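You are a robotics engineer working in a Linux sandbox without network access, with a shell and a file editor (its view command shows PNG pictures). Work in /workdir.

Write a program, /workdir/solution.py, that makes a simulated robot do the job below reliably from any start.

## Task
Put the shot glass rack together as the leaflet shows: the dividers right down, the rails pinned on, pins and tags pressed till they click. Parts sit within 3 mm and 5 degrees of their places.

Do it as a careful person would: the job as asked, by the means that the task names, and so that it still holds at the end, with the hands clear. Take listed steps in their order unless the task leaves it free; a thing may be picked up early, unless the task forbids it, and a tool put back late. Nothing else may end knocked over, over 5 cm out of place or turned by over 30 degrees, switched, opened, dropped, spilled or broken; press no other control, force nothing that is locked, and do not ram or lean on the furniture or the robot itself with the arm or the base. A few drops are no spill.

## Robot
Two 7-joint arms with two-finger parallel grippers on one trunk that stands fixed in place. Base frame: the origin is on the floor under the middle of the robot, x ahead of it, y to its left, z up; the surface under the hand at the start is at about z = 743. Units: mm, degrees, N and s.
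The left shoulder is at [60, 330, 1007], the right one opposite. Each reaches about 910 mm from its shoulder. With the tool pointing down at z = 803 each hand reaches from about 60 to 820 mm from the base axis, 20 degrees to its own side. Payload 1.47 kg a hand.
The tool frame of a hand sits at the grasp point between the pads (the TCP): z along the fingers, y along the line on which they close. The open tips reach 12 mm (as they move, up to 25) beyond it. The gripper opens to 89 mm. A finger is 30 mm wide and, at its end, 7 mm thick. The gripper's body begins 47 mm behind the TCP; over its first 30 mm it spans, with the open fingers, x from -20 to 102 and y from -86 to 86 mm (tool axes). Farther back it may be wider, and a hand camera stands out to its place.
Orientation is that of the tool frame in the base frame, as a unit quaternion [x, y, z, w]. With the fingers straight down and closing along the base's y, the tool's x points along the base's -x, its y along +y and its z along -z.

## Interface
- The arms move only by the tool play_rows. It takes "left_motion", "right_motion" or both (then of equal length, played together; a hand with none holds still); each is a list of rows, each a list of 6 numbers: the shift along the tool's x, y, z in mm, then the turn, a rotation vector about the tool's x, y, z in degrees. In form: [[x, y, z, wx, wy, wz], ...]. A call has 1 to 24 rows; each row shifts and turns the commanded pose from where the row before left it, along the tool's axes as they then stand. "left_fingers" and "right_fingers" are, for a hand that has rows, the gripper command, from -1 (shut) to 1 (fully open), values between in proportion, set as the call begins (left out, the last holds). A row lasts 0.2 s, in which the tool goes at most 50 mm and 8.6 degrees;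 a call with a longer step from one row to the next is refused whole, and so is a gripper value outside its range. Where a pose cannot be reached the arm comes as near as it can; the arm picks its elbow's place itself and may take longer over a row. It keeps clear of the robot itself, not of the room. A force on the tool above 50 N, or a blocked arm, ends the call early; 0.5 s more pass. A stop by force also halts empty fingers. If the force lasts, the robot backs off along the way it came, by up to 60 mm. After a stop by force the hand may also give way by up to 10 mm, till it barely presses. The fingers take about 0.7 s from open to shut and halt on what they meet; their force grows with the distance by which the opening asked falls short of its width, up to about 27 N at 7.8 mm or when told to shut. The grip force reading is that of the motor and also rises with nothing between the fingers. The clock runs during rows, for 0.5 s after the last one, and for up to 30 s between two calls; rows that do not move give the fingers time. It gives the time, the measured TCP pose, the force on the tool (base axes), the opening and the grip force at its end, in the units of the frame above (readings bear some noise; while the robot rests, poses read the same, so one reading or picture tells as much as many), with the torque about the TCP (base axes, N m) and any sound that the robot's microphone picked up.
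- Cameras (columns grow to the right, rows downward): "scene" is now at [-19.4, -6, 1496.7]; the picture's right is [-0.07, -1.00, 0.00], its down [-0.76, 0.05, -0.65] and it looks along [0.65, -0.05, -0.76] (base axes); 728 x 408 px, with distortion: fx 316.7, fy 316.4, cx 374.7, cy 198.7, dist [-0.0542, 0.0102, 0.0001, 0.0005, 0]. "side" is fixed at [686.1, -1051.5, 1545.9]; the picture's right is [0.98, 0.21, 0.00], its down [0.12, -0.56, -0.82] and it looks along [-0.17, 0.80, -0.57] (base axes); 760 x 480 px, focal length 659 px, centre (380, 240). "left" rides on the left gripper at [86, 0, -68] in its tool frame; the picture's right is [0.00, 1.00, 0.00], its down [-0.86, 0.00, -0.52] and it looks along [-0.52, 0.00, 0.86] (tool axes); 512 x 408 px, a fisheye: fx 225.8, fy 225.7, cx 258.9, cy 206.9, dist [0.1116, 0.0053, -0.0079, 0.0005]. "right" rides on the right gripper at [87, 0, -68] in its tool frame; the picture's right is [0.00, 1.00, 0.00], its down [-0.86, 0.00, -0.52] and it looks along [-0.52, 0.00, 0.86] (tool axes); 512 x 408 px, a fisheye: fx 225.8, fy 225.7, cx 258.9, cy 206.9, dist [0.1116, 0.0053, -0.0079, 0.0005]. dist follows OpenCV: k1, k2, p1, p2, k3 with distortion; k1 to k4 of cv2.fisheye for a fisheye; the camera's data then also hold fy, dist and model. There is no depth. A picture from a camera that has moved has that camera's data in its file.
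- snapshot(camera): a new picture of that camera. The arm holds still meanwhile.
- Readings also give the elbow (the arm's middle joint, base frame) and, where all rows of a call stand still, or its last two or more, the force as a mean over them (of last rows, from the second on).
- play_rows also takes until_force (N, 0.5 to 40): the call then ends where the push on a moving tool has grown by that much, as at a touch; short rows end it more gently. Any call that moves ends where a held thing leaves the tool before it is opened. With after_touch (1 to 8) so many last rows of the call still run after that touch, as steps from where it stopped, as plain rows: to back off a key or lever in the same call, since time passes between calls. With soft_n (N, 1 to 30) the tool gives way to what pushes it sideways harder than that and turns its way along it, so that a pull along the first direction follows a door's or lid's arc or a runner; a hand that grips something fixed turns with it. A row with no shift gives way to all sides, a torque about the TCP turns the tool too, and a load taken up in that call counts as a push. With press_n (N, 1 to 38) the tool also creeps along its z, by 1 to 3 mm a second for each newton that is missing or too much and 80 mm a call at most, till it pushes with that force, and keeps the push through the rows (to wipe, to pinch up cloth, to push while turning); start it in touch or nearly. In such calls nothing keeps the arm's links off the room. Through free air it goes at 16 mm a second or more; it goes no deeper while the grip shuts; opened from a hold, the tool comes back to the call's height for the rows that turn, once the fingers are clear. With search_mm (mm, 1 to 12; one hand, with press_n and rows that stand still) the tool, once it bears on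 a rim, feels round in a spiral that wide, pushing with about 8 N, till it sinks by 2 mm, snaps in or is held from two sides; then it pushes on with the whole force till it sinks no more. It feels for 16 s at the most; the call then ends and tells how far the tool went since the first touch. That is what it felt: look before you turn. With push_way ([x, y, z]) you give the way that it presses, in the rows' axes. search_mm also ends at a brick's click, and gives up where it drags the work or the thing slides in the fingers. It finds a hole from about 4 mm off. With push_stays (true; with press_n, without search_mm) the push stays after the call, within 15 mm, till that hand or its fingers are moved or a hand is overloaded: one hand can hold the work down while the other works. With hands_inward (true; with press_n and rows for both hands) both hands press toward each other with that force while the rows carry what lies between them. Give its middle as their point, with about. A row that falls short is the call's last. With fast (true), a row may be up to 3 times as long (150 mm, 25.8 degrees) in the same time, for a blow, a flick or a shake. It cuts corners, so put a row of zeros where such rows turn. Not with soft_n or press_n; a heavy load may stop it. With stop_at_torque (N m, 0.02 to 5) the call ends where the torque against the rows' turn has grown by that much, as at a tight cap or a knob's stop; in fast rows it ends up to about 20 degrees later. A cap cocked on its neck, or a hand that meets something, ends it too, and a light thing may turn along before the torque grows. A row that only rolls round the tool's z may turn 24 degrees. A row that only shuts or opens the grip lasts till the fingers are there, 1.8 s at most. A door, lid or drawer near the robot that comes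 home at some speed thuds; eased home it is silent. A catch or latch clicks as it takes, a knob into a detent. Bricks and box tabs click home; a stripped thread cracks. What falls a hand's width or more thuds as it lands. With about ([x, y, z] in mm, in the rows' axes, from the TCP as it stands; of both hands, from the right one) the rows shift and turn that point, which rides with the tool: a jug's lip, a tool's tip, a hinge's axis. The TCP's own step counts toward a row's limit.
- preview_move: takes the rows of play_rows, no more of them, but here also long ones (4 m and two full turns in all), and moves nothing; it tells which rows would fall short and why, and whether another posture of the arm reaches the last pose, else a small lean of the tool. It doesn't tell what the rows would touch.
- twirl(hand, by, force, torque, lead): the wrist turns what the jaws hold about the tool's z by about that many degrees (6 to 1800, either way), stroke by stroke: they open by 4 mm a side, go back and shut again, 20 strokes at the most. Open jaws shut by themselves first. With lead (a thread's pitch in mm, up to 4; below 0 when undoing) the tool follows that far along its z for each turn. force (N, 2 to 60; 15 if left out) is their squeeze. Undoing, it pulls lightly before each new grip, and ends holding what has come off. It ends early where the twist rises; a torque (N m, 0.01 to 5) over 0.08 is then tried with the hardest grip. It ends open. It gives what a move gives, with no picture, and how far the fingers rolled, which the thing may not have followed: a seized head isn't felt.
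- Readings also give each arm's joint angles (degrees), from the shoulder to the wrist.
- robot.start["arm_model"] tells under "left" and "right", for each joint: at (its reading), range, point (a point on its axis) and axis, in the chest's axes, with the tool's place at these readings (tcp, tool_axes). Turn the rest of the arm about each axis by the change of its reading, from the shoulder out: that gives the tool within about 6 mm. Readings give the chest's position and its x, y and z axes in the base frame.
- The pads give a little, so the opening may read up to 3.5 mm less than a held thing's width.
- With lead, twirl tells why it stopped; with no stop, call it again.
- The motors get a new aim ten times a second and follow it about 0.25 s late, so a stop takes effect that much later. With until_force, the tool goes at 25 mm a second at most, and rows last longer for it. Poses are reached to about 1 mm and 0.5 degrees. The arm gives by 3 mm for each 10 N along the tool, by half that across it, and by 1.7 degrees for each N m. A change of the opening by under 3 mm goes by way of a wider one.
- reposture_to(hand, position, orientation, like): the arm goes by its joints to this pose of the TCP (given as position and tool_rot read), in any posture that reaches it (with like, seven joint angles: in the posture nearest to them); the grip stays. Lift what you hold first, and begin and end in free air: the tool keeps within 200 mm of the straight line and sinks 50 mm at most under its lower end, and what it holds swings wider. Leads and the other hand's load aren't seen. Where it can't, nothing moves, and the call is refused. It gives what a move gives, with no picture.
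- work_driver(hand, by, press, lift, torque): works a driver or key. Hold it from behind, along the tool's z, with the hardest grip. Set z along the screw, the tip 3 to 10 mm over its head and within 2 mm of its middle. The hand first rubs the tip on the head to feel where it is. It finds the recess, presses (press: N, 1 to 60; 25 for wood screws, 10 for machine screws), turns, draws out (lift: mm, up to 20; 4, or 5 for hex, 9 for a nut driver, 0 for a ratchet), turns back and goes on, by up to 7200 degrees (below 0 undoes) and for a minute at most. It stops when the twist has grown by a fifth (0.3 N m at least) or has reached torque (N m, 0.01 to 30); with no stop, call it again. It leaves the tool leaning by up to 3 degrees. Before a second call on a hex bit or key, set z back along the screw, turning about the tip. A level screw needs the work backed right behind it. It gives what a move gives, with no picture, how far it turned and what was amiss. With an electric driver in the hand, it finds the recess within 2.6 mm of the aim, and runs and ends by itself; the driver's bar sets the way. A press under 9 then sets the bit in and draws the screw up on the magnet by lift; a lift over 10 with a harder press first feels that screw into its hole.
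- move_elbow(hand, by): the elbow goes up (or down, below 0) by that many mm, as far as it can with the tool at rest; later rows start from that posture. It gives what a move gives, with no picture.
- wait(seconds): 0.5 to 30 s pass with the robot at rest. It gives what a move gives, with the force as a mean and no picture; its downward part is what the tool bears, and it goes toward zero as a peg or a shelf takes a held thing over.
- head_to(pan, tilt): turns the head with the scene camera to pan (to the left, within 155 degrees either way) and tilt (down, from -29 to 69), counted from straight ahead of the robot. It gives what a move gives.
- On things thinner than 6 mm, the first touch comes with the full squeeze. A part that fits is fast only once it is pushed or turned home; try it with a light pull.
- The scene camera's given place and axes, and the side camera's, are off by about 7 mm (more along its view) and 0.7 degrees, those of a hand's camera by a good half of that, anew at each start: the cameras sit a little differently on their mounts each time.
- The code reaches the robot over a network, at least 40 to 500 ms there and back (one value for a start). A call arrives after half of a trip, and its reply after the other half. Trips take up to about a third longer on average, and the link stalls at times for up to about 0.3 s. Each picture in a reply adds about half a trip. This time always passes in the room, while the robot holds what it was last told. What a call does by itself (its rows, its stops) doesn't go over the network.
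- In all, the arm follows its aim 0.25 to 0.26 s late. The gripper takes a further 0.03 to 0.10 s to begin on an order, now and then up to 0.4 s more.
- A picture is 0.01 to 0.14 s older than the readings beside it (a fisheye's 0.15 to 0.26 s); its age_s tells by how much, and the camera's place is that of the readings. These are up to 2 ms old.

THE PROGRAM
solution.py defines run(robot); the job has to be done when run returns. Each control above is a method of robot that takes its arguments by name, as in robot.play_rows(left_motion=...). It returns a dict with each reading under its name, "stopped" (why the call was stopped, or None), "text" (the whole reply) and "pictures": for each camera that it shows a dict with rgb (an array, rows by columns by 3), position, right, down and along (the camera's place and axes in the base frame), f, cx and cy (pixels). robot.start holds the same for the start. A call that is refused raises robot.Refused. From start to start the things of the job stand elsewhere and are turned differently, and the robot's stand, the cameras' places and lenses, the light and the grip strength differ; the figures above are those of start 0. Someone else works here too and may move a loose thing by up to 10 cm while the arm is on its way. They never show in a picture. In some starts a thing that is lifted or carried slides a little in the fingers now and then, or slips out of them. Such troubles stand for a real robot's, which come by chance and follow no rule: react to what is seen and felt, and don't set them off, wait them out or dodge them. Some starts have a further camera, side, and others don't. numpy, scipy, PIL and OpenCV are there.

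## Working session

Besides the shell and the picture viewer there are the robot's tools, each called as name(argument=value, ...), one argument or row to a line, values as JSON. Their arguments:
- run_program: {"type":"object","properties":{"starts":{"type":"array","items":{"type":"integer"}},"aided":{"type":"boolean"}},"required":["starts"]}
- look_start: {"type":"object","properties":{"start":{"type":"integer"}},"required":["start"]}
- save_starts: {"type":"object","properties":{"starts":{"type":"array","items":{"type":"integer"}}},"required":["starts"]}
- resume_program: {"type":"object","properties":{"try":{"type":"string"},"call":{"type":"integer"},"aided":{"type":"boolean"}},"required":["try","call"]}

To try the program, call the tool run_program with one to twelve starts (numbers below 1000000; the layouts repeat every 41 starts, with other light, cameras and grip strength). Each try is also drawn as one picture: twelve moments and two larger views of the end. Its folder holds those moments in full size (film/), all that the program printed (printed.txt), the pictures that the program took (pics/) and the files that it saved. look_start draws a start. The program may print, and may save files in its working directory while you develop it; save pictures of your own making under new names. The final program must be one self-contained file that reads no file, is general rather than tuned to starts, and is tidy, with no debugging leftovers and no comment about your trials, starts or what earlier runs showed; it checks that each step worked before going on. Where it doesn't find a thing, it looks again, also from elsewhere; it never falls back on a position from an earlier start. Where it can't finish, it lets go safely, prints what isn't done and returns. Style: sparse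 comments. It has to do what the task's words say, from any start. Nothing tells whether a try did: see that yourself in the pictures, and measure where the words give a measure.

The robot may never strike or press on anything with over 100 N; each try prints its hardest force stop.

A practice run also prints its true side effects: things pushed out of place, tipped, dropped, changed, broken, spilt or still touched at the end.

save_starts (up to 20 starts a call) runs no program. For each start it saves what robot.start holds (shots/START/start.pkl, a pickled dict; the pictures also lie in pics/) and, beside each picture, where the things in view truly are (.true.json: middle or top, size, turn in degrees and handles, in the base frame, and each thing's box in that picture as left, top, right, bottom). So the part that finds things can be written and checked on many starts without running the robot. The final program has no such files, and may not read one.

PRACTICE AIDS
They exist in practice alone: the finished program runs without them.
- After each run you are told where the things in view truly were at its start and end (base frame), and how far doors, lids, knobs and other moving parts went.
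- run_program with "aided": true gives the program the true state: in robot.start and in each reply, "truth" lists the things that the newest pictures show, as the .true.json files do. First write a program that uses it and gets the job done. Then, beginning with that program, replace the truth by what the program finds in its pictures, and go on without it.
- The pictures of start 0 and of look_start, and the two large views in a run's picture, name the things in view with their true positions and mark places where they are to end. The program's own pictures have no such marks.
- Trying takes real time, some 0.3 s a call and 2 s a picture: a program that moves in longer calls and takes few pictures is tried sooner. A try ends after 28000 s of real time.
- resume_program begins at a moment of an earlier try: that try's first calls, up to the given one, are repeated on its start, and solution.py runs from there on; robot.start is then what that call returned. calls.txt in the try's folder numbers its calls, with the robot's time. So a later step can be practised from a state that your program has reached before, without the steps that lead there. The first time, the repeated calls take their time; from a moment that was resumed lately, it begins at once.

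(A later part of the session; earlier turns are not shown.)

```bash
cd /workdir && ls && wc -l src/*.py && cat src/a_geometry.py src/b_parts.py
```

```text
__pycache__
pics
runs
shots
solution.py
src
start0
tools
view
  185 src/a_geometry.py
  156 src/b_parts.py
  204 src/c_vision.py
  257 src/d_search.py
  246 src/e_arms.py
  206 src/f_plans.py
  198 src/g_bench.py
  359 src/h_job.py
 1811 total
"""Puts the shot glass rack together.

The rack is stood on the bench in front of the mat, where both arms reach it. Parts are found by
fitting their outlines to the hand cameras' pictures; parts that lie flat go from hand to hand so
that each is put in from straight above.
"""
import collections
import contextlib
import copy
import functools
import itertools

import cv2
import numpy as np
from scipy.spatial.transform import Rotation

X, Y, Z = np.eye(3)
HANDS = ("left", "right")
OTHER = {"left": "right", "right": "left"}
SIDE = {"left": 1.0, "right": -1.0}
MAT_Z, BENCH_Z = 743.0, 740.0


class Setback(Exception):
    """A step did not work; it may be tried again."""


class NoWay(Setback):
    """A hand cannot get to where it is wanted."""


class RackMoved(Setback):
    """The rack is no longer where it was seen."""


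class Unfinished(Exception):
    """The job cannot be completed."""


def vec(*values):
    return np.array(values, float)


def unit(v):
    return v / (np.linalg.norm(v, axis=-1, keepdims=True) + 1e-12)


def turn(axis, degrees):
    return Rotation.from_rotvec(np.radians(degrees) * np.asarray(axis, float)).as_matrix()


def turn_vector(R):
    return np.degrees(Rotation.from_matrix(R).as_rotvec())


def turn_between(a, b):
    axis = np.cross(a, b)
    if np.linalg.norm(axis) < 1e-9:
        axis = np.cross(a, X if abs(a[0]) < 0.9 else Y)
    return turn(unit(axis), angle(a, b))


def angle(a, b):
    return np.degrees(np.arccos(np.clip(unit(a) @ unit(b), -1, 1)))


def heading(v):
    return np.degrees(np.arctan2(v[1], v[0]))


def wrap(degrees):
    return (degrees + 180) % 360 - 180


def level(degrees):
    return vec(np.cos(np.radians(degrees)), np.sin(np.radians(degrees)), 0)


def at_height(p, z):
    return vec(p[0], p[1], z)


def down(yaw=0.0, pitch=0.0, roll=0.0):
    """Tool axes. At yaw 0 the camera is on the robot's side; pitch swings the fingers away from it."""
    return turn(Z, yaw) @ turn(Y, -pitch) @ turn(X, roll) @ np.diag([-1.0, 1.0, -1.0])


class Pose:
    def __init__(self, p=(0, 0, 0), R=np.eye(3)):
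        self.p, self.R = np.array(p, float), np.array(R, float)

    def __call__(self, points):
        return np.asarray(points, float) @ self.R.T + self.p

    def __matmul__(self, other):
        return Pose(self(other.p), self.R @ other.R)

    def local(self, points):
        return (np.asarray(points, float) - self.p) @ self.R

    def inverse(self):
        return Pose(-self.p @ self.R, self.R.T)

    def shifted(self, by):
        return Pose(self.p + by, self.R)

    def nudged(self, step):
        """Shift (mm) and turn (degrees) in the pose's own axes."""
        return self @ Pose(step[:3], Rotation.from_rotvec(np.radians(step[3:])).as_matrix())

    def offset_to(self, other):
        return np.r_[self.local(other.p), turn_vector(self.R.T @ other.R)]

    @property
    def yaw(self):
        return heading(self.R[:, 0])


def flat(p, yaw=0.0):
    return Pose(p, turn(Z, yaw))


class Box:
    def __init__(self, pose, half):
        self.pose, self.half = pose, np.array(half, float)

    @staticmethod
    def span(x, y, z):
        limits = np.sort(np.array([x, y, z], float))
        return Box(Pose(limits.mean(1)), (limits[:, 1] - limits[:, 0]) / 2)

    def moved(self, pose):
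        return Box(pose @ self.pose, self.half)

    def corners(self):
        return self.pose(np.array(list(itertools.product((-1, 1), repeat=3))) * self.half)

    def skin(self, spacing):
        axes = [np.linspace(-h, h, int(np.ceil(2 * h / spacing)) + 1) for h in self.half]
        points = np.stack(np.meshgrid(*axes), -1).reshape(-1, 3)
        return self.pose(points[(np.abs(points) > self.half - 1e-6).any(1)])

    def distance(self, points):
        d = np.abs(self.pose.local(points)) - self.half
        return np.linalg.norm(np.maximum(d, 0), axis=-1) + np.minimum(d.max(-1), 0)

    def hides(self, eye, points, margin=0.0):
        start, rays = self.pose.local(eye), (points - eye) @ self.pose.R
        rays = np.where(np.abs(rays) < 1e-9, 1e-9, rays)
        a, b = (-self.half - margin - start) / rays, (self.half + margin - start) / rays
        enter, leave = np.minimum(a, b).max(-1), np.maximum(a, b).min(-1)
        short = 1 - (2.0 + 2 * margin) / np.linalg.norm(rays, axis=-1)
        return (enter < leave) & (leave > 0) & (enter < short)


def tip_reach(gap):
    """How far the finger tips stand out beyond the TCP at this opening."""
    return float(np.interp(gap, [0, 9, 18, 31, 44, 67, 89], [24.6, 25.1, 25.1, 24.8, 23.8, 19.6, 12.2]))


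def finger_boxes(gap):
    g, tip = gap / 2, tip_reach(gap)
    boxes = []
    for s in (-1, 1):
        boxes += [Box.span((-15, 15), (s * g, s * (g + 7.2)), (tip - 16, tip)),
                  Box.span((-15, 15), (s * g, s * (g + 11)), (tip - 40, tip - 16)),
                  Box.span((-17, 17), (s * g, s * (g + 22)), (tip - 62, tip - 40)),
                  Box.span((-17, 17), (s * g, s * max(g + 42, 62)), (-75, tip - 56))]
    return boxes


HAND_BODY = [Box.span((-24, 45), (-58, 58), (-150, -47)), Box.span((45, 112), (-24, 24), (-110, -47)),
             Box.span((-48, 48), (-48, 48), (-300, -110))]
JAW_SHADOW = Box.span((-15, 15), (-7, 7), (-15, 25))
CAMERA_AT, CAMERA_WAY = vec(86, 0, -68), unit(vec(-0.52, 0, 0.86))


def skin_of(boxes, spacing):
    return np.concatenate([box.skin(spacing) for box in boxes])


def clearance(points, boxes):
    low, high = points.reshape(-1, 3).min(0), points.reshape(-1, 3).max(0)
    near = [box for box in boxes if box.distance((low + high) / 2) < np.linalg.norm(high - low) / 2 + 60]
    return min([60.0] + [float(box.distance(points).min()) for box in near])


def line_marks(a, b, outward, spacing, face=Z):
    """Points along an edge of a bright face: place, way along, way off the face, and the face's normal."""
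    a, b = np.array(a, float), np.array(b, float)
    n = max(1, int(round(np.linalg.norm(b - a) / spacing)))
    return np.array([[a + (b - a) * (i + 0.5) / n, unit(b - a), outward, face] for i in range(n)], float)


def strip_marks(a, b, width, spacing):
    a, b = np.array(a, float), np.array(b, float)
    across = np.cross(unit(b - a), Z)
    return np.concatenate([line_marks(a + s * across * width / 2, b + s * across * width / 2, s * across, spacing)
                           for s in (-1, 1)])


def hole_marks(centre, radius, face=Z, count=14):
    return np.array([[centre + radius * level(a), level(a + 90), -level(a), face]
                     for a in np.arange(count) * 360 / count], float)


def rings(*profile, step=15):
    return np.array([r * level(a) + z * Z for r, z in profile for a in range(0, 360, step)])


def slab(corners, thickness):
    return np.array([(x, s * thickness / 2, z) for x, z in corners for s in (-1, 1)], float)


class Shape:
    """A kind of thing, z up as it is to end.

    boxes serve for clearance and hiding, hulls (convex pieces) for its outline, marks for its other edges.
    clues are (mask, points, weight) for the search; rests are the turns it may lie in, the usual ones first.
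    """

    def __init__(self, name, colour, boxes, clues, rests, yaws, spread, hulls=(), marks=(), spacing=6.0):
        self.name, self.colour, self.boxes, self.clues = name, colour, boxes, clues
        self.rests, self.yaws, self.spread, self.hulls, self.spacing = rests, yaws, spread, hulls, spacing
        self.marks = np.concatenate(marks) if len(marks) else np.zeros((0, 4, 3))
        self.corners = np.concatenate(hulls or [box.corners() for box in boxes])


def filled(colour, boxes, spacing, core=None):
    """Clues that a thing is of this colour and that the air round it is not."""
    if core is None:
        core = skin_of([Box(box.pose, np.maximum(box.half - 1.5, 0)) for box in boxes], spacing)
    around = skin_of([Box(box.pose, box.half + 5) for box in boxes], spacing)
    return [(colour, core, 1.0), (colour, around[np.min([box.distance(around) for box in boxes], axis=0) > 4.5], -0.8)]


class Thing:
    def __init__(self, shape, pose, quality=1.0):
        self.shape, self.pose, self.quality = shape, pose, quality

    def moved(self, pose):
        return Thing(self.shape, pose @ self.pose, self.quality)

    def boxes(self):
        return [box.moved(self.pose) for box in self.shape.boxes]


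def boxes_of(things):
    return [box for thing in things for box in thing.boxes()]


RACK_L, RACK_W, RACK_H, WALL, FLOOR, GRID = 124.0, 94.0, 60.0, 4.0, 5.0, 15.0
POST_X, POST_Y = 115.0, 85.0
MAT_X, MAT_Y = 154.0, 344.5
PLATE_H, RAIL_H, PIN_H, TAG_H = 27.0, 6.0, 18.5, 12.5
LEAFLET = (4, 212, 166)


def border(x, y, z, spacing):
    ends = [(-x, -y, z), (x, -y, z), (x, y, z), (-x, y, z)]
    return np.concatenate([line_marks(a, b, np.cross(Z, unit(np.subtract(b, a))), spacing)
                           for a, b in zip(ends, ends[1:] + ends[:1])])


def mat_shape():
    """The mat with the fittings that stand on it, the leaflet behind it and that of the next kit."""
    boxes = [Box(Pose((268, y, 128), turn(Y, 36)), LEAFLET) for y in (0, -720)]
    boxes += [Box.span((-128, 58), (-299.5, -269.5), (0, 26)), Box.span((205, 360), (-150, 150), (-3, 45)),
              Box.span((-MAT_X, MAT_X), (-MAT_Y, MAT_Y), (-3, 0))]
    boxes += [Box.span((85, 125), (y - 2, y + 2), (0, 18)) for y in (-274.5, -316.5)]
    boxes += [Box.span((x - 5, x + 5), (161, 334), (0, 17)) for x in (-50, 50)]
    clues = [("dark", border(MAT_X - 5 * s, MAT_Y - 5 * s, 0, 15)[:, 0], s) for s in (1, -1)]
    block = [strip_marks((-124, -284.5, 26), (54, -284.5, 26), 30, 6), strip_marks((-35, -296, 26), (-35, -273, 26), 186, 2)]
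    return Shape("mat", "grey", boxes, clues, [[np.eye(3)]], np.arange(-6, 6.1, 0.5), (5, 5, 0.1, 0.02, 0.02, 1),
                 marks=[border(MAT_X, MAT_Y, 0, 12)] + block)


def rack_shape(with_floor):
    marks, boxes = [], []
    for s in (-1, 1):
        x, y = s * (RACK_L - WALL / 2), s * (RACK_W - WALL / 2)
        marks += [strip_marks((-104, y, RACK_H), (104, y, RACK_H), WALL, 6),
                  strip_marks((x, -74, RACK_H), (x, 74, RACK_H), WALL, 5)]
        marks += [hole_marks(vec(s * POST_X, t * POST_Y, RACK_H), 4.5) for t in (-1, 1)]
        boxes += [Box.span((-RACK_L, RACK_L), (y - 2, y + 2), (0, RACK_H)),
                  Box.span((x - 2, x + 2), (-RACK_W, RACK_W), (0, RACK_H))]
        boxes += [Box(Pose((s * POST_X, t * POST_Y, RACK_H / 2)), (7, 7, RACK_H / 2)) for t in (-1, 1)]
    boxes.append(Box.span((-RACK_L, RACK_L), (-RACK_W, RACK_W), (0, FLOOR)))
    if with_floor:
        marks += [strip_marks((i * GRID, -5 * GRID, FLOOR), (i * GRID, 5 * GRID, FLOOR), 3.6, GRID) for i in range(-6, 7)]
        marks += [strip_marks((-7 * GRID, i * GRID, FLOOR), (7 * GRID, i * GRID, FLOOR), 3.6, GRID) for i in range(-4, 5)]
    clues = [("rim", border(RACK_L - inset, RACK_W - inset, RACK_H, 9)[:, 0], weight) for inset, weight in ((2, 1), (7, -0.8))]
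    return Shape("rack", "grey", boxes, clues, [[np.eye(3)]], np.arange(0, 180, 1.5), (5, 5, 1.5, 0.5, 0.5, 3), marks=marks)


def divider_shape(name, colour, half, slots, slots_up):
    h, s = PLATE_H, 1 if slots_up else -1

    def piece(left, right, z):
        low, high = sorted((0, z))
        corners = [(left, low), (left, high), (right, low), (right, high)]
        return slab([(x - 4 * np.sign(x) * (abs(x) == half and level_z == -h), level_z) for x, level_z in corners], 3)

    cuts = [-half] + [x + side for x in slots for side in (-2, 2)] + [half]
    teeth = list(zip(cuts[::2], cuts[1::2]))
    hulls = [piece(-half, half, -s * h)] + [piece(a, b, s * h) for a, b in teeth]
    marks = [strip_marks((a + 4, 0, h), (b - 4, 0, h), 3, 6) for a, b in (teeth if slots_up else [(-half, half)])]
    boxes = [Box(Pose(), (half, 1.5, h))]
    clues = filled(colour, boxes, 14) + [("ridge", line_marks((-half, 0, h), (half, 0, h), Y, 6)[:, 0], 0.5)]
    rests = [[np.eye(3)], [turn(X, 90)], [turn(X, tilt) for tilt in (15, 30, 45, 60)]]
    return Shape(name, colour, boxes, clues, rests, np.arange(0, 360, 1.5), (5, 4, 3, 4, 2, 2), hulls, marks)


def rail_shape():
    body = Box(Pose(), (RACK_L, 9.5, RAIL_H))
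    marks = [hole_marks(vec(s * POST_X, 0, t * RAIL_H), 4.5, t * Z) for s in (-1, 1) for t in (-1, 1)]
    return Shape("rail", "green", [body], filled("green", [body], 12), [[np.eye(3)], [turn(X, 90)]],
                 np.arange(0, 180, 1.5), (5, 4, 3, 0.7, 2, 2), [body.corners()], marks, 5)


def pin_shape():
    boxes = [Box.span((-8, 8), (-8, 8), (6.5, PIN_H)), Box.span((-3.6, 3.6), (-3.6, 3.6), (-PIN_H, 6.5))]
    hulls = [rings((9, 6.5), (9, PIN_H - 2), (7, PIN_H)), rings((4, 6.5), (4, 5 - PIN_H), (1.5, -PIN_H))]
    core = np.concatenate([rings((7, 8), (7, 16), step=45), rings(*[(2, z) for z in range(-16, 6, 4)], step=90)])
    return Shape("pin", "red", boxes, filled("red", boxes, 5, core), [[turn(X, tilt) for tilt in (0, 30, 60, 77, 90, 180)]],
                 np.arange(0, 360, 12), (4, 4, 4, 12, 12, 0.1), hulls, spacing=2)


def tag_shape():
    cap = Box.span((-15, 15), (-5, 5), (2.5, TAG_H))
    legs = [Box.span((-15, 15), (2.2 * s, 5 * s), (-TAG_H, 2.5)) for s in (-1, 1)]
    boxes = [Box(Pose(), (15, 5, TAG_H))]
    return Shape("tag", "yellow", boxes, filled("yellow", boxes, 5), [[np.eye(3), turn(X, 90), turn(Y, 90)]],
                 np.arange(0, 180, 9), (4, 4, 4, 8, 8, 8), [box.corners() for box in [cap] + legs], spacing=2)


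MAT, RACK, RACK_WITH_FLOOR = mat_shape(), rack_shape(False), rack_shape(True)
LONG = divider_shape("long divider", "cream", 119.5, (-60, 0, 60), True)
SHORT = divider_shape("short divider", "blue", 89.5, (-30, 30), False)
RAIL, PIN, TAG = rail_shape(), pin_shape(), tag_shape()
BENCH = Box.span((150, 1200), (-1200, 1200), (600, BENCH_Z))
```

```bash
cd /workdir && cat src/c_vision.py
```

```text
def sample(image, uv):
    points = np.asarray(uv, np.float32).reshape(-1, 2)
    rows = -(-len(points) // 1024)
    grid = np.zeros((max(rows, 1) * 1024, 2), np.float32)
    grid[:len(points)] = points
    values = cv2.remap(image, grid.reshape(-1, 1024, 2), None, cv2.INTER_LINEAR)
    return values.reshape(-1)[:len(points)].reshape(np.shape(uv)[:-1])


class Camera:
    """What is learnt of a hand's camera: how it sits on its mount, and its colour cast."""

    def __init__(self, picture):
        self.mount = Pose()
        pixels = np.asarray(picture["rgb"], np.float32)[30:240, 60:-60].reshape(-1, 3)
        pixels = pixels[pixels.max(1) < 245]
        pixels = pixels[pixels.mean(1) >= np.median(pixels.mean(1))]
        self.cast = np.median(pixels / pixels.mean(1, keepdims=True), axis=0)


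def blur(image, sigma):
    return cv2.GaussianBlur(image.astype(np.float32), (0, 0), sigma)


class View:
    """One picture of a hand's camera; grippers are the boxes of the hands as they stood."""

    def __init__(self, picture, camera, grippers):
        self.camera, self.grippers = camera, grippers
        axes = np.array([picture["right"], picture["down"], picture["along"]], float).T
        self.given = Pose(picture["position"], Rotation.from_matrix(axes).as_matrix())
        self.focal = vec(picture["f"], picture.get("fy", picture["f"]))
        self.centre = vec(picture["cx"], picture["cy"])
        self.dist = np.array(picture["dist"], float)
        self.rgb = np.asarray(picture["rgb"])
        self.images = {}

    @property
    def pose(self):
        return self.given @ self.camera.mount

    def project(self, points):
        local, k = self.pose.local(points), self.dist
        r = np.hypot(local[..., 0], local[..., 1]) + 1e-9
        t = np.minimum(np.arctan2(r, local[..., 2]), 1.5)
        bent = t * (1 + t * t * (k[0] + t * t * (k[1] + t * t * (k[2] + t * t * k[3]))))
        return local[..., :2] * (bent / r)[..., None] * self.focal + self.centre

    def sees(self, points, boxes=()):
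        eye, uv = self.pose.p, self.project(points)
        seen = (np.linalg.norm(uv - self.centre, axis=-1) < 262) & (uv > 4).all(-1)
        seen &= (uv < vec(self.rgb.shape[1] - 5, self.rgb.shape[0] - 55)).all(-1)
        for hiding, margin in ((self.grippers, 1.5), (boxes, -0.3)):
            for box in hiding:
                if seen.any():
                    seen[seen] = ~box.hides(eye, points[seen], margin)
        return seen

    def channel(self, colour):
        """Brightness, or how far the colour stands out from grey."""
        if colour not in self.images:
            r, g, b = np.moveaxis(self.rgb / self.camera.cast, 2, 0)
            image = {"grey": lambda: 60 * np.log((r + g + b) / 3 + 25),
                     "light": lambda: np.maximum(np.maximum(r, g), b) + 15,
                     "cream": lambda: np.clip(3 * (np.minimum(r, g) - b), -15, 50),
                     "red": lambda: np.maximum(r - np.maximum(g, b) - np.maximum(g - b, 0), 0),
                     "yellow": lambda: np.maximum(np.minimum(r, g) - b - 0.5 * np.maximum(r - 1.4 * g, 0), 0),
                     "green": lambda: np.maximum(g - np.maximum(r, b), 0),
                     "blue": lambda: np.maximum(b - np.maximum(r, g), 0)}[colour]()
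            self.images[colour] = blur(image, 0.9 if colour == "cream" else 0.6)
        return self.images[colour]

    def mask(self, colour):
        """From 0 to 1, where the picture looks like a thing of that colour."""
        if (colour, "mask") not in self.images:
            grey, light = self.channel("grey"), self.channel("light")
            if colour == "dark":
                mask = (blur(grey, 9) - grey) / 6
            elif colour == "ridge":
                mask = (cv2.morphologyEx(grey, cv2.MORPH_TOPHAT, np.ones((7, 7))) - 2) / 6
            elif colour == "rim":
                mask = np.minimum(self.mask("ridge"), 1 - self.mask("cream"))
            elif colour == "mesh":
                mask = blur(self.mask("rim"), 5) / 0.4 - 2 * blur(self.mask("cream"), 5)
            elif colour == "cream":
                mask = np.minimum((self.channel(colour) / light - 0.04) / 0.06, (0.2 - self.channel("yellow") / light) / 0.05)
                mask = np.minimum(mask, (0.1 - self.channel("green") / light) / 0.03)
            else:
                mask = (self.channel(colour) / light - (0.16 if colour in ("green", "blue") else 0.2)) / 0.12
            self.images[colour, "mask"] = np.clip(mask, 0, 1).astype(np.float32)
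        return self.images[colour, "mask"]


def outline(shape, eye):
    """Points, ways along and ways outward of the shape's outline as seen from eye (own axes)."""
    ahead = unit(-eye)
    across = unit(np.cross(ahead, Z if abs(ahead[2]) < 0.9 else X))
    axes = np.array([across, np.cross(ahead, across), ahead]).T

    def flatten(points):
        c = (points - eye) @ axes
        return c[:, :2] / np.maximum(c[:, 2:], 1.0) * np.linalg.norm(eye)

    loops = [hull[cv2.convexHull(flatten(hull).astype(np.float32), returnPoints=False)[:, 0]] for hull in shape.hulls]
    found = [np.zeros((0, 3, 3))]
    for loop in loops:
        sides = np.roll(loop, -1, 0) - loop
        rays = unit(loop + sides / 2 - eye)
        ends = np.cumsum(np.linalg.norm(np.cross(sides, rays), axis=1))
        at = np.arange(shape.spacing / 2, ends[-1], shape.spacing)
        i = np.searchsorted(ends, at)
        starts = np.r_[0, ends[:-1]]
        points = loop[i] + sides[i] * ((at - starts[i]) / (ends[i] - starts[i]))[:, None]
        outward = unit(np.cross(sides[i], points - eye))
        outward *= np.sign(np.sum(outward * (points - loop.mean(0)), axis=1))[:, None]
        keep = np.ones(len(points), bool)
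        for other in loops:
            if other is not loop:
                a, q = flatten(other), flatten(points + outward)
                d = np.roll(a, -1, 0) - a
                turns = d[:, 0] * (q[:, None, 1] - a[:, 1]) - d[:, 1] * (q[:, None, 0] - a[:, 0])
                keep &= ~((turns > 0).all(1) | (turns < 0).all(1))
        found.append(np.stack([points, unit(sides[i]), outward], 1)[keep])
    return np.concatenate(found)


def edge_points(view, thing, boxes):
    """For each kind of edge that the view should show: channel, points, pixels, normals and sure polarity."""
    shape, pose = thing.shape, thing.pose
    eye = pose.local(view.pose.p)
    facing = np.sum(unit(eye - shape.marks[:, 0]) * shape.marks[:, 3], axis=1) > 0.25
    kinds = [("grey", shape.marks[facing, :3], list(boxes) + thing.boxes())]
    if shape.hulls:
        kinds.append((shape.colour, outline(shape, eye), boxes))
    for colour, edges, hiding in kinds:
        edges = edges[view.sees(pose(edges[:, 0]), hiding)] if len(edges) else edges
        if len(edges):
            uv = view.project(pose(edges[:, 0]))
            normals = unit(view.project(pose(edges[:, 0] + 0.2 * edges[:, 1])) - uv)[:, ::-1] * vec(1, -1)
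            outward = view.project(pose(edges[:, 0] + 0.2 * edges[:, 2])) - uv
            normals *= np.where(np.sum(normals * outward, axis=1) < 0, -1, 1)[:, None]
            # Beyond an edge whose side is turned away, the ground may be brighter or darker.
            sure = (colour != "grey") | (np.sum(edges[:, 2] * (eye - edges[:, 0]), axis=1) > 0)
            yield colour, edges[:, 0], uv, normals, sure


def match_edges(view, thing, reach, boxes=()):
    """Seeks each edge across its way. Gives points, normals, pixels found and weights."""
    found = [(np.zeros((0, 3)), np.zeros((0, 2)), np.zeros((0, 2)), np.zeros(0))]
    offsets = np.arange(-reach - 1, reach + 1.01, 0.5)
    for colour, points, uv, normals, sure in edge_points(view, thing, boxes):
        line = uv[:, None] + offsets[:, None] * normals[:, None]
        along = normals[:, None, ::-1] * vec(1, -1)
        profile = sum(sample(view.channel(colour), line + k * along) for k in (-1, 0, 1)) / 3
        fall = profile[:, :-2] - profile[:, 2:]
        if reach <= 2:
            fall[~sure] = np.abs(fall[~sure])
        middle = fall[:, 1:-1]
        peaks = np.where((middle >= fall[:, :-2]) & (middle > fall[:, 2:]), np.maximum(middle, 0), 0)
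        best = np.argmax(np.sqrt(peaks) * np.exp(-0.5 * (offsets[2:-2] / (0.8 * reach)) ** 2), axis=1)
        rows = np.arange(len(uv))
        a, b, c = (fall[rows, best + k] for k in range(3))
        shift = offsets[best + 2] + 0.5 * np.clip(0.5 * (a - c) / np.minimum(a - 2 * b + c, -1e-6), -0.5, 0.5)
        weights = np.clip(peaks[rows, best] / (1.5 if colour == "grey" else 2.5) - 1, 0, 1)
        found.append((points, normals, uv + shift[:, None] * normals, weights))
    return tuple(np.concatenate(part) for part in zip(*found))


def misses(view, pose, match):
    return np.sum((view.project(pose(match[0])) - match[2]) * match[1], axis=1)


def solve(residuals, weights, prior, spread, scale):
    """A few robust Gauss-Newton steps from zero; prior is where the parameters' prior lies."""
    x = np.zeros(len(spread))
    base = residuals(x)
    J = np.stack([(residuals(step) - base) / 0.02 for step in np.eye(len(x)) * 0.02], 1)
    for _ in range(5):
        w = weights / (1 + ((base + J @ x) / scale) ** 2) ** 2 / (2 * scale) ** 2
        x = np.linalg.solve(J.T @ (J * w[:, None]) + np.diag(spread ** -2.0), prior / spread ** 2 - J.T @ (w * base))
    return x


def fit(views, thing, boxes=(), spread=None, frame=None, reaches=(5, 3, 2, 2)):
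    """Fits a thing to the views. spread: how far it may be from its guess, in mm and degrees, in this frame."""
    spread = vec(*(spread or thing.shape.spread))
    guess = frame = frame or thing.pose
    own = guess.inverse() @ thing.pose
    for reach in reaches:
        matches = [match_edges(view, Thing(thing.shape, frame @ own), reach, boxes) for view in views]
        weights = np.concatenate([np.zeros(0)] + [match[3] for match in matches])
        if weights.sum() < 12:
            return Thing(thing.shape, frame @ own, 0.0)

        def residuals(step):
            moved = frame.nudged(step) @ own
            return np.concatenate([misses(view, moved, match) for view, match in zip(views, matches)])

        step = solve(residuals, weights, frame.offset_to(guess), spread, 0.5 * reach)
        error = residuals(step)
        frame = frame.nudged(step)
    return Thing(thing.shape, frame @ own, float(np.mean(weights * np.exp(-0.5 * (error / 0.9) ** 2))))
```

```bash
cd /workdir && cat src/d_search.py
```

```text
CELL = 2.5
FAINT, CLEAR, SURE = 0.4, 0.6, 0.78


def evidence(views, colour, low, high, boxes):
    """On a grid in space, the share of the views that show the colour there."""
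    count = np.ceil((high - low) / CELL).astype(int) + 1
    rows, columns = np.indices(count[:2]).astype(np.float32) / 4
    axes = [low[i] + 4 * CELL * np.arange(count[i] // 4 + 2) for i in (0, 1)]
    plane = np.stack(np.meshgrid(*axes, [0.0], indexing="ij"), -1)[:, :, 0]

    def spread_out(coarse):
        return cv2.remap(coarse.astype(np.float32), columns, rows, cv2.INTER_LINEAR)

    shown, seen = np.zeros((2, count[2], *count[:2]), np.float32)
    for view in views:
        for k in range(count[2]):
            points = plane + (low[2] + k * CELL) * Z
            if k % 4 == 0:
                nearness = np.minimum(250 / np.linalg.norm(points - view.pose.p, axis=-1), 1) ** 2
                middle = points + min(1.5, count[2] - 1) * CELL * Z
                visible = view.sees(middle, boxes)
                # Paper in the background passes for cream.
                for box in boxes:
                    if colour == "cream" and tuple(box.half) == LEAFLET:
                        visible &= ~box.hides(view.pose.p, 4 * middle - 3 * view.pose.p, 8)
                weight = spread_out(visible * nearness)
            shown[k] += weight * cv2.remap(view.mask(colour), spread_out(view.project(points)), None, cv2.INTER_LINEAR)
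            seen[k] += weight
    return (shown / (seen + 0.03)) ** 2


def stances(shape, rests, floors):
    """Each way that the shape may rest: which rest, its turn and the height of its origin."""
    for index, rest in enumerate(rests):
        depth = -(shape.corners @ rest.T)[:, 2].min() if shape.hulls else 0
        yaws = shape.yaws
        if abs(rest[2, 2]) > 0.99:
            yaws = yaws[:1] if shape is PIN else yaws[yaws < 180]
        yield from ((index, turn(Z, yaw) @ rest, floor + depth) for floor in floors for yaw in yaws)


def guesses(views, shape, ways, centre, half, boxes):
    """Score, rest, place and turn of the poses that match the shape's clues, best first."""
    core = shape.clues[0][1]
    heights = np.array([(core @ R.T)[:, 2] + z for _, R, z in ways])
    margin = int(max(np.linalg.norm(points, axis=1).max() for _, points, _ in shape.clues) / CELL) + 2
    reach = vec(*half, 0) + margin * CELL
    low, high = at_height(centre - reach, heights.min()), at_height(centre + reach, heights.max())
    grids = {mask: evidence(views, mask, low, high, boxes) for mask in {clue[0] for clue in shape.clues}}
    grid = grids[shape.clues[0][0]]
    rows, columns = np.array(grid.shape[1:]) - 2 * margin
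    strides, found = np.array([grid.shape[2], 1, grid[0].size]), []
    for rest, R, z in ways:
        def cells_of(points):
            cells = np.round((points @ R.T + (z - low[2]) * Z) / CELL).astype(int) + (margin, margin, 0)
            return cells[(cells[:, 2] >= 0) & (cells[:, 2] < len(grid))]

        inner = cells_of(core)
        rough = sum(grid[k, i:i + rows, j:j + columns] for i, j, k in inner[::len(inner) // 9]).ravel()
        places = np.flatnonzero(rough > 2.0)
        starts, scores = (places // columns * strides[0] + places % columns)[:, None], np.zeros(rows * columns, np.float32)
        for mask, points, weight in shape.clues:
            cells = cells_of(points)
            cells = cells[(cells[:, 2] >= inner[:, 2].min() - 1) & (cells[:, 2] <= inner[:, 2].max() + 1)]
            cells = cells[::1 + len(cells) // 60]
            scores[places] += weight * grids[mask].ravel()[starts + cells @ strides].sum(1) / max(len(cells), 1)
        scores = scores.reshape(rows, columns)
        peaks = np.argwhere((scores > 0.15) & (scores == cv2.dilate(scores, np.ones((7, 7)))))
        for i, j in sorted(peaks, key=lambda peak: -scores[tuple(peak)])[:12]:
            found.append((float(scores[i, j]), rest, at_height(low + CELL * vec(i + margin, j + margin, 0), z), R))
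    return sorted(found, key=lambda guess: -guess[0])


def best_views(views, point, boxes=(), count=4):
    around = point + 12 * np.r_[np.eye(3), -np.eye(3)[:2]]
    worth = [view.sees(around, boxes).mean() / np.linalg.norm(view.pose.p - point) for view in views]
    return [views[i] for i in np.argsort(worth)[::-1][:count] if worth[i] > 0]


def unlike(shape, left, count):
    """The best of the guesses round the first one that differ from each other."""
    ends = np.eye(3)[2 if shape is PIN else 0] * np.abs(shape.corners).max() * vec(-1, 1)[:, None]
    chosen = []
    for score, rest, p, R in left:
        if len(chosen) == count or score < 0.5 * left[0][0]:
            break
        same = [other for other in chosen if other[0] == rest]
        if np.linalg.norm(p - left[0][2]) < (20 if shape.hulls else 200) and len(same) < (2 if shape.hulls else count) \
                and all(np.abs(Pose(p, R)(ends) - pose(ends)).max() > 5 for _, pose in same):
            chosen.append((rest, Pose(p, R)))
    return [pose for _, pose in chosen]


def judged(views, thing, boxes):
    """Lowers a fit's quality where some view does not show the thing's colour all over it."""
    if not thing.shape.hulls:
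        return thing
    points, shown, count = thing.pose(thing.shape.clues[0][1]), 0.0, 0
    for view in views:
        seen = view.sees(points, boxes)
        if seen.any():
            mask = view.mask(thing.shape.colour)
            if thing.shape in (LONG, SHORT):
                mask = np.maximum(view.mask("cream"), view.mask("blue"))
            shown += seen.sum() * sample(cv2.dilate(mask, np.ones((3, 3))), view.project(points[seen])).mean() ** 2
            count += seen.sum()
    if thing.shape is PIN:
        beyond, head = thing.pose([(0, 0, -3 - PIN_H)]), Box(thing.boxes()[0].pose, (12, 12, 9))
        shown *= 1 - 0.4 * max(sample(view.mask("red"), view.project(beyond))[0] * view.sees(beyond, [*boxes, head])[0]
                               for view in views)
    return Thing(thing.shape, thing.pose, float(np.sqrt(thing.quality) * shown / max(count, 8)))


def with_shaft(views, thing, boxes):
    """Any red knob passes for a pin seen end on, so the shaft must show, unless the pin stands in or by a holder."""
    shaft = thing.pose(np.outer(np.arange(-15, -4, 2), Z))
    if thing.shape is not PIN:
        return thing
    if thing.pose.R[2, 2] > 0.87 and clearance(shaft, boxes) < 6:
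        return Thing(PIN, Pose(thing.pose(12 * Z) - 12 * Z), thing.quality)
    hiding = list(boxes) + [Box(thing.boxes()[0].pose, (11, 11, 8))]
    seen = np.concatenate([sample(view.mask("red"), view.project(shaft))[view.sees(shaft, hiding)] for view in views])
    return Thing(PIN, thing.pose, thing.quality * min(1, 0.4 + seen.sum() / (len(seen) + 3)))


def right_way_round(views, thing, boxes):
    """A tag's outline is the same either way up; the seam under its cap tells them apart."""
    if thing.shape is not TAG:
        return thing
    heights, darker = np.arange(1.0, 4.1, 0.5), 0.0
    for view, side in itertools.product(views, (-1, 1)):
        points = thing.pose([[[[x, 5 * side, s * z] for x in range(-10, 11, 2)] for z in heights] for s in (1, -1)])
        facing = unit(thing.pose.local(view.pose.p))[1] * side
        if facing > 0.3 and view.sees(points, boxes).mean() > 0.9:
            upper, lower = np.log(sample(view.channel("light"), view.project(points))).mean(2)
            darker += np.ptp(upper) - np.ptp(lower)
    upright = thing.pose.R[2, 2]
    if darker + 0.06 * upright > 0:
        return thing
    return Thing(TAG, thing.pose @ Pose(R=turn(X, 180)), thing.quality)


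def likeness(views, shape, poses, boxes):
    """How well the views show the shape's clues at each of the poses."""
    scores = np.zeros(len(poses))
    for mask, points, weight in shape.clues:
        placed = np.array([pose(points[::1 + len(points) // 60]) for pose in poses])
        for view in views:
            seen = view.sees(placed, boxes)
            scores += weight * (sample(view.mask(mask), view.project(placed)) * seen).sum(1) / (seen.sum(1) + 3)
    return scores


def refit(views, thing, boxes, spread, frame, enough=0.68):
    """Fits a thing that may have shifted farther than its edges can be followed."""
    best = judged(views, fit(views, thing, boxes, spread, frame), boxes)
    own, random = frame.inverse() @ thing.pose, np.random.default_rng(0)

    def worth(found):
        return found.quality - 0.025 * np.linalg.norm(frame.offset_to(found.pose @ own.inverse()) / spread)

    for scale in (1.5, 4):
        if best.quality > enough:
            break
        steps = np.zeros((1, 6))
        for shrink in (1, 0.5, 0.25, 0.12):
            steps = np.r_[steps, steps[random.integers(len(steps), size=150)]
                          + random.normal(size=(150, 6)) * spread * scale * shrink]
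            scores = likeness(views, thing.shape, [frame.nudged(step) @ own for step in steps], boxes)
            steps = steps[np.argsort(-scores)[:4]]
        for step in steps:
            found = fit(views, Thing(thing.shape, frame.nudged(step) @ own), boxes, spread, frame.nudged(step))
            best = max(best, judged(views, found, boxes), key=worth)
    return best


def apart(thing, others):
    inside = thing.pose(thing.shape.clues[0][1])
    return all(np.mean(np.min([box.distance(inside) for box in other.boxes()], axis=0) < 3) < 0.25 for other in others)


def search(views, shape, centre, half, boxes=(), floors=(MAT_Z,), count=1, known=()):
    """Up to count things of this shape within half of centre that are not known yet, the clearest first."""
    things = []
    for rests in shape.rests:
        left = guesses(views, shape, list(stances(shape, rests, floors)), centre, half, boxes)
        for _ in range(count + 6):
            places = np.array([guess[2] for guess in left]).reshape(-1, 3)
            free = np.ones(len(left), bool)
            for box in boxes_of(list(known) + [thing for thing in things if thing.quality > CLEAR]):
                free &= box.distance(places) > 7
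            left, places = [guess for guess, keep in zip(left, free) if keep], places[free]
            if not left:
                break
            near = best_views(views, places[0], boxes) if shape.hulls else views
            hiding = list(boxes) + boxes_of([thing for thing in things if thing.quality > CLEAR])
            for pose in unlike(shape, left, 6 if shape.hulls else 16) if near else ():
                thing = judged(near, fit(near, Thing(shape, pose), hiding), hiding)
                if not shape.hulls or thing.pose(shape.corners)[:, 2].min() > BENCH_Z - 3.5:
                    things.append(right_way_round(near, with_shaft(near, thing, hiding), hiding))
            left = [guess for guess, away in zip(left, np.linalg.norm(places - places[0], axis=1))
                    if away > (10 if guess[0] > 0.8 * left[0][0] else 28)]
            ranked, things = sorted(things, key=lambda thing: -thing.quality), []
            for thing in ranked:
                if apart(thing, things + list(known)):
                    things.append(thing)
            if not shape.hulls or (len(things) >= count and things[count - 1].quality > SURE):
                return things[:count]
        if len(things) >= count and things[count - 1].quality > CLEAR:
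            break
    return things[:count]


def meshes(views, centre, half):
    """Where the views show most of the rack's mesh."""
    low, high = at_height(centre - vec(*half, 0) - 80, MAT_Z + 10), at_height(centre + vec(*half, 0) + 80, MAT_Z + 10)
    density = cv2.blur(evidence(views, "mesh", low, high, ())[0], (65, 65), borderType=cv2.BORDER_CONSTANT)
    return low + CELL * vec(*np.unravel_index(np.argmax(blur(density, 6)), density.shape), 0)


def rack_in(view, rough):
    """The rack as one view shows it, while that camera's mount is still uncertain."""
    ways = [(0, turn(Z, rough.yaw + by), MAT_Z + lift) for by in (-1.5, 0, 1.5) for lift in (-4, 0, 4)]
    left = guesses([view], RACK, ways, rough.p, (16, 16), ())
    tries = [fit([view], Thing(RACK_WITH_FLOOR, pose), spread=(5, 5, 5, 1, 1, 2), reaches=(5, 4, 3, 3))
             for pose in [rough] + (unlike(RACK, left, 3) if left else [])]
    return max(tries, key=lambda thing: thing.quality)


def calibrate(views, rack):
    """Fits the cameras' mounts and the pose of the rack, which stands on the mat."""
    views = [view for view in views if view.sees(rack(RACK_WITH_FLOOR.marks[:, 0])).mean() > 0.6]
    kept = [(view, match_edges(view, thing, 2.5)) for view in views for thing in [rack_in(view, rack)] if thing.quality > 0.55]
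    cameras = list({view.camera: None for view in views})
    if len(cameras) < 2 or any(sum(view.camera is camera for view, _ in kept) < 3 for camera in cameras):
        raise Setback("the rack is not clear enough to check the cameras on")
    weights = np.concatenate([match[3] for _, match in kept])
    spread = np.r_[20, 20, 0.1, 0.05, 0.05, 5, np.tile([5, 5, 5, 1, 1, 1], 2)]
    for scale in (8, 4, 2, 1, 0.6):
        before = [camera.mount for camera in cameras]

        def residuals(step):
            for camera, mount, nudge in zip(cameras, before, step[6:].reshape(-1, 6)):
                camera.mount = mount.nudged(nudge)
            return np.concatenate([misses(view, rack.nudged(step[:6]), match) for view, match in kept])

        resting = flat(at_height(rack.p, MAT_Z), rack.yaw)
        prior = np.concatenate([rack.offset_to(resting)] + [mount.offset_to(Pose()) for mount in before])
        step = solve(residuals, weights, prior, spread, scale)
        residuals(step)
        rack = rack.nudged(step[:6])
    if max(np.median(np.abs(misses(view, rack, match))) for view, match in kept) > 0.9:
        raise Setback("the views of the rack do not agree")
    return rack
```

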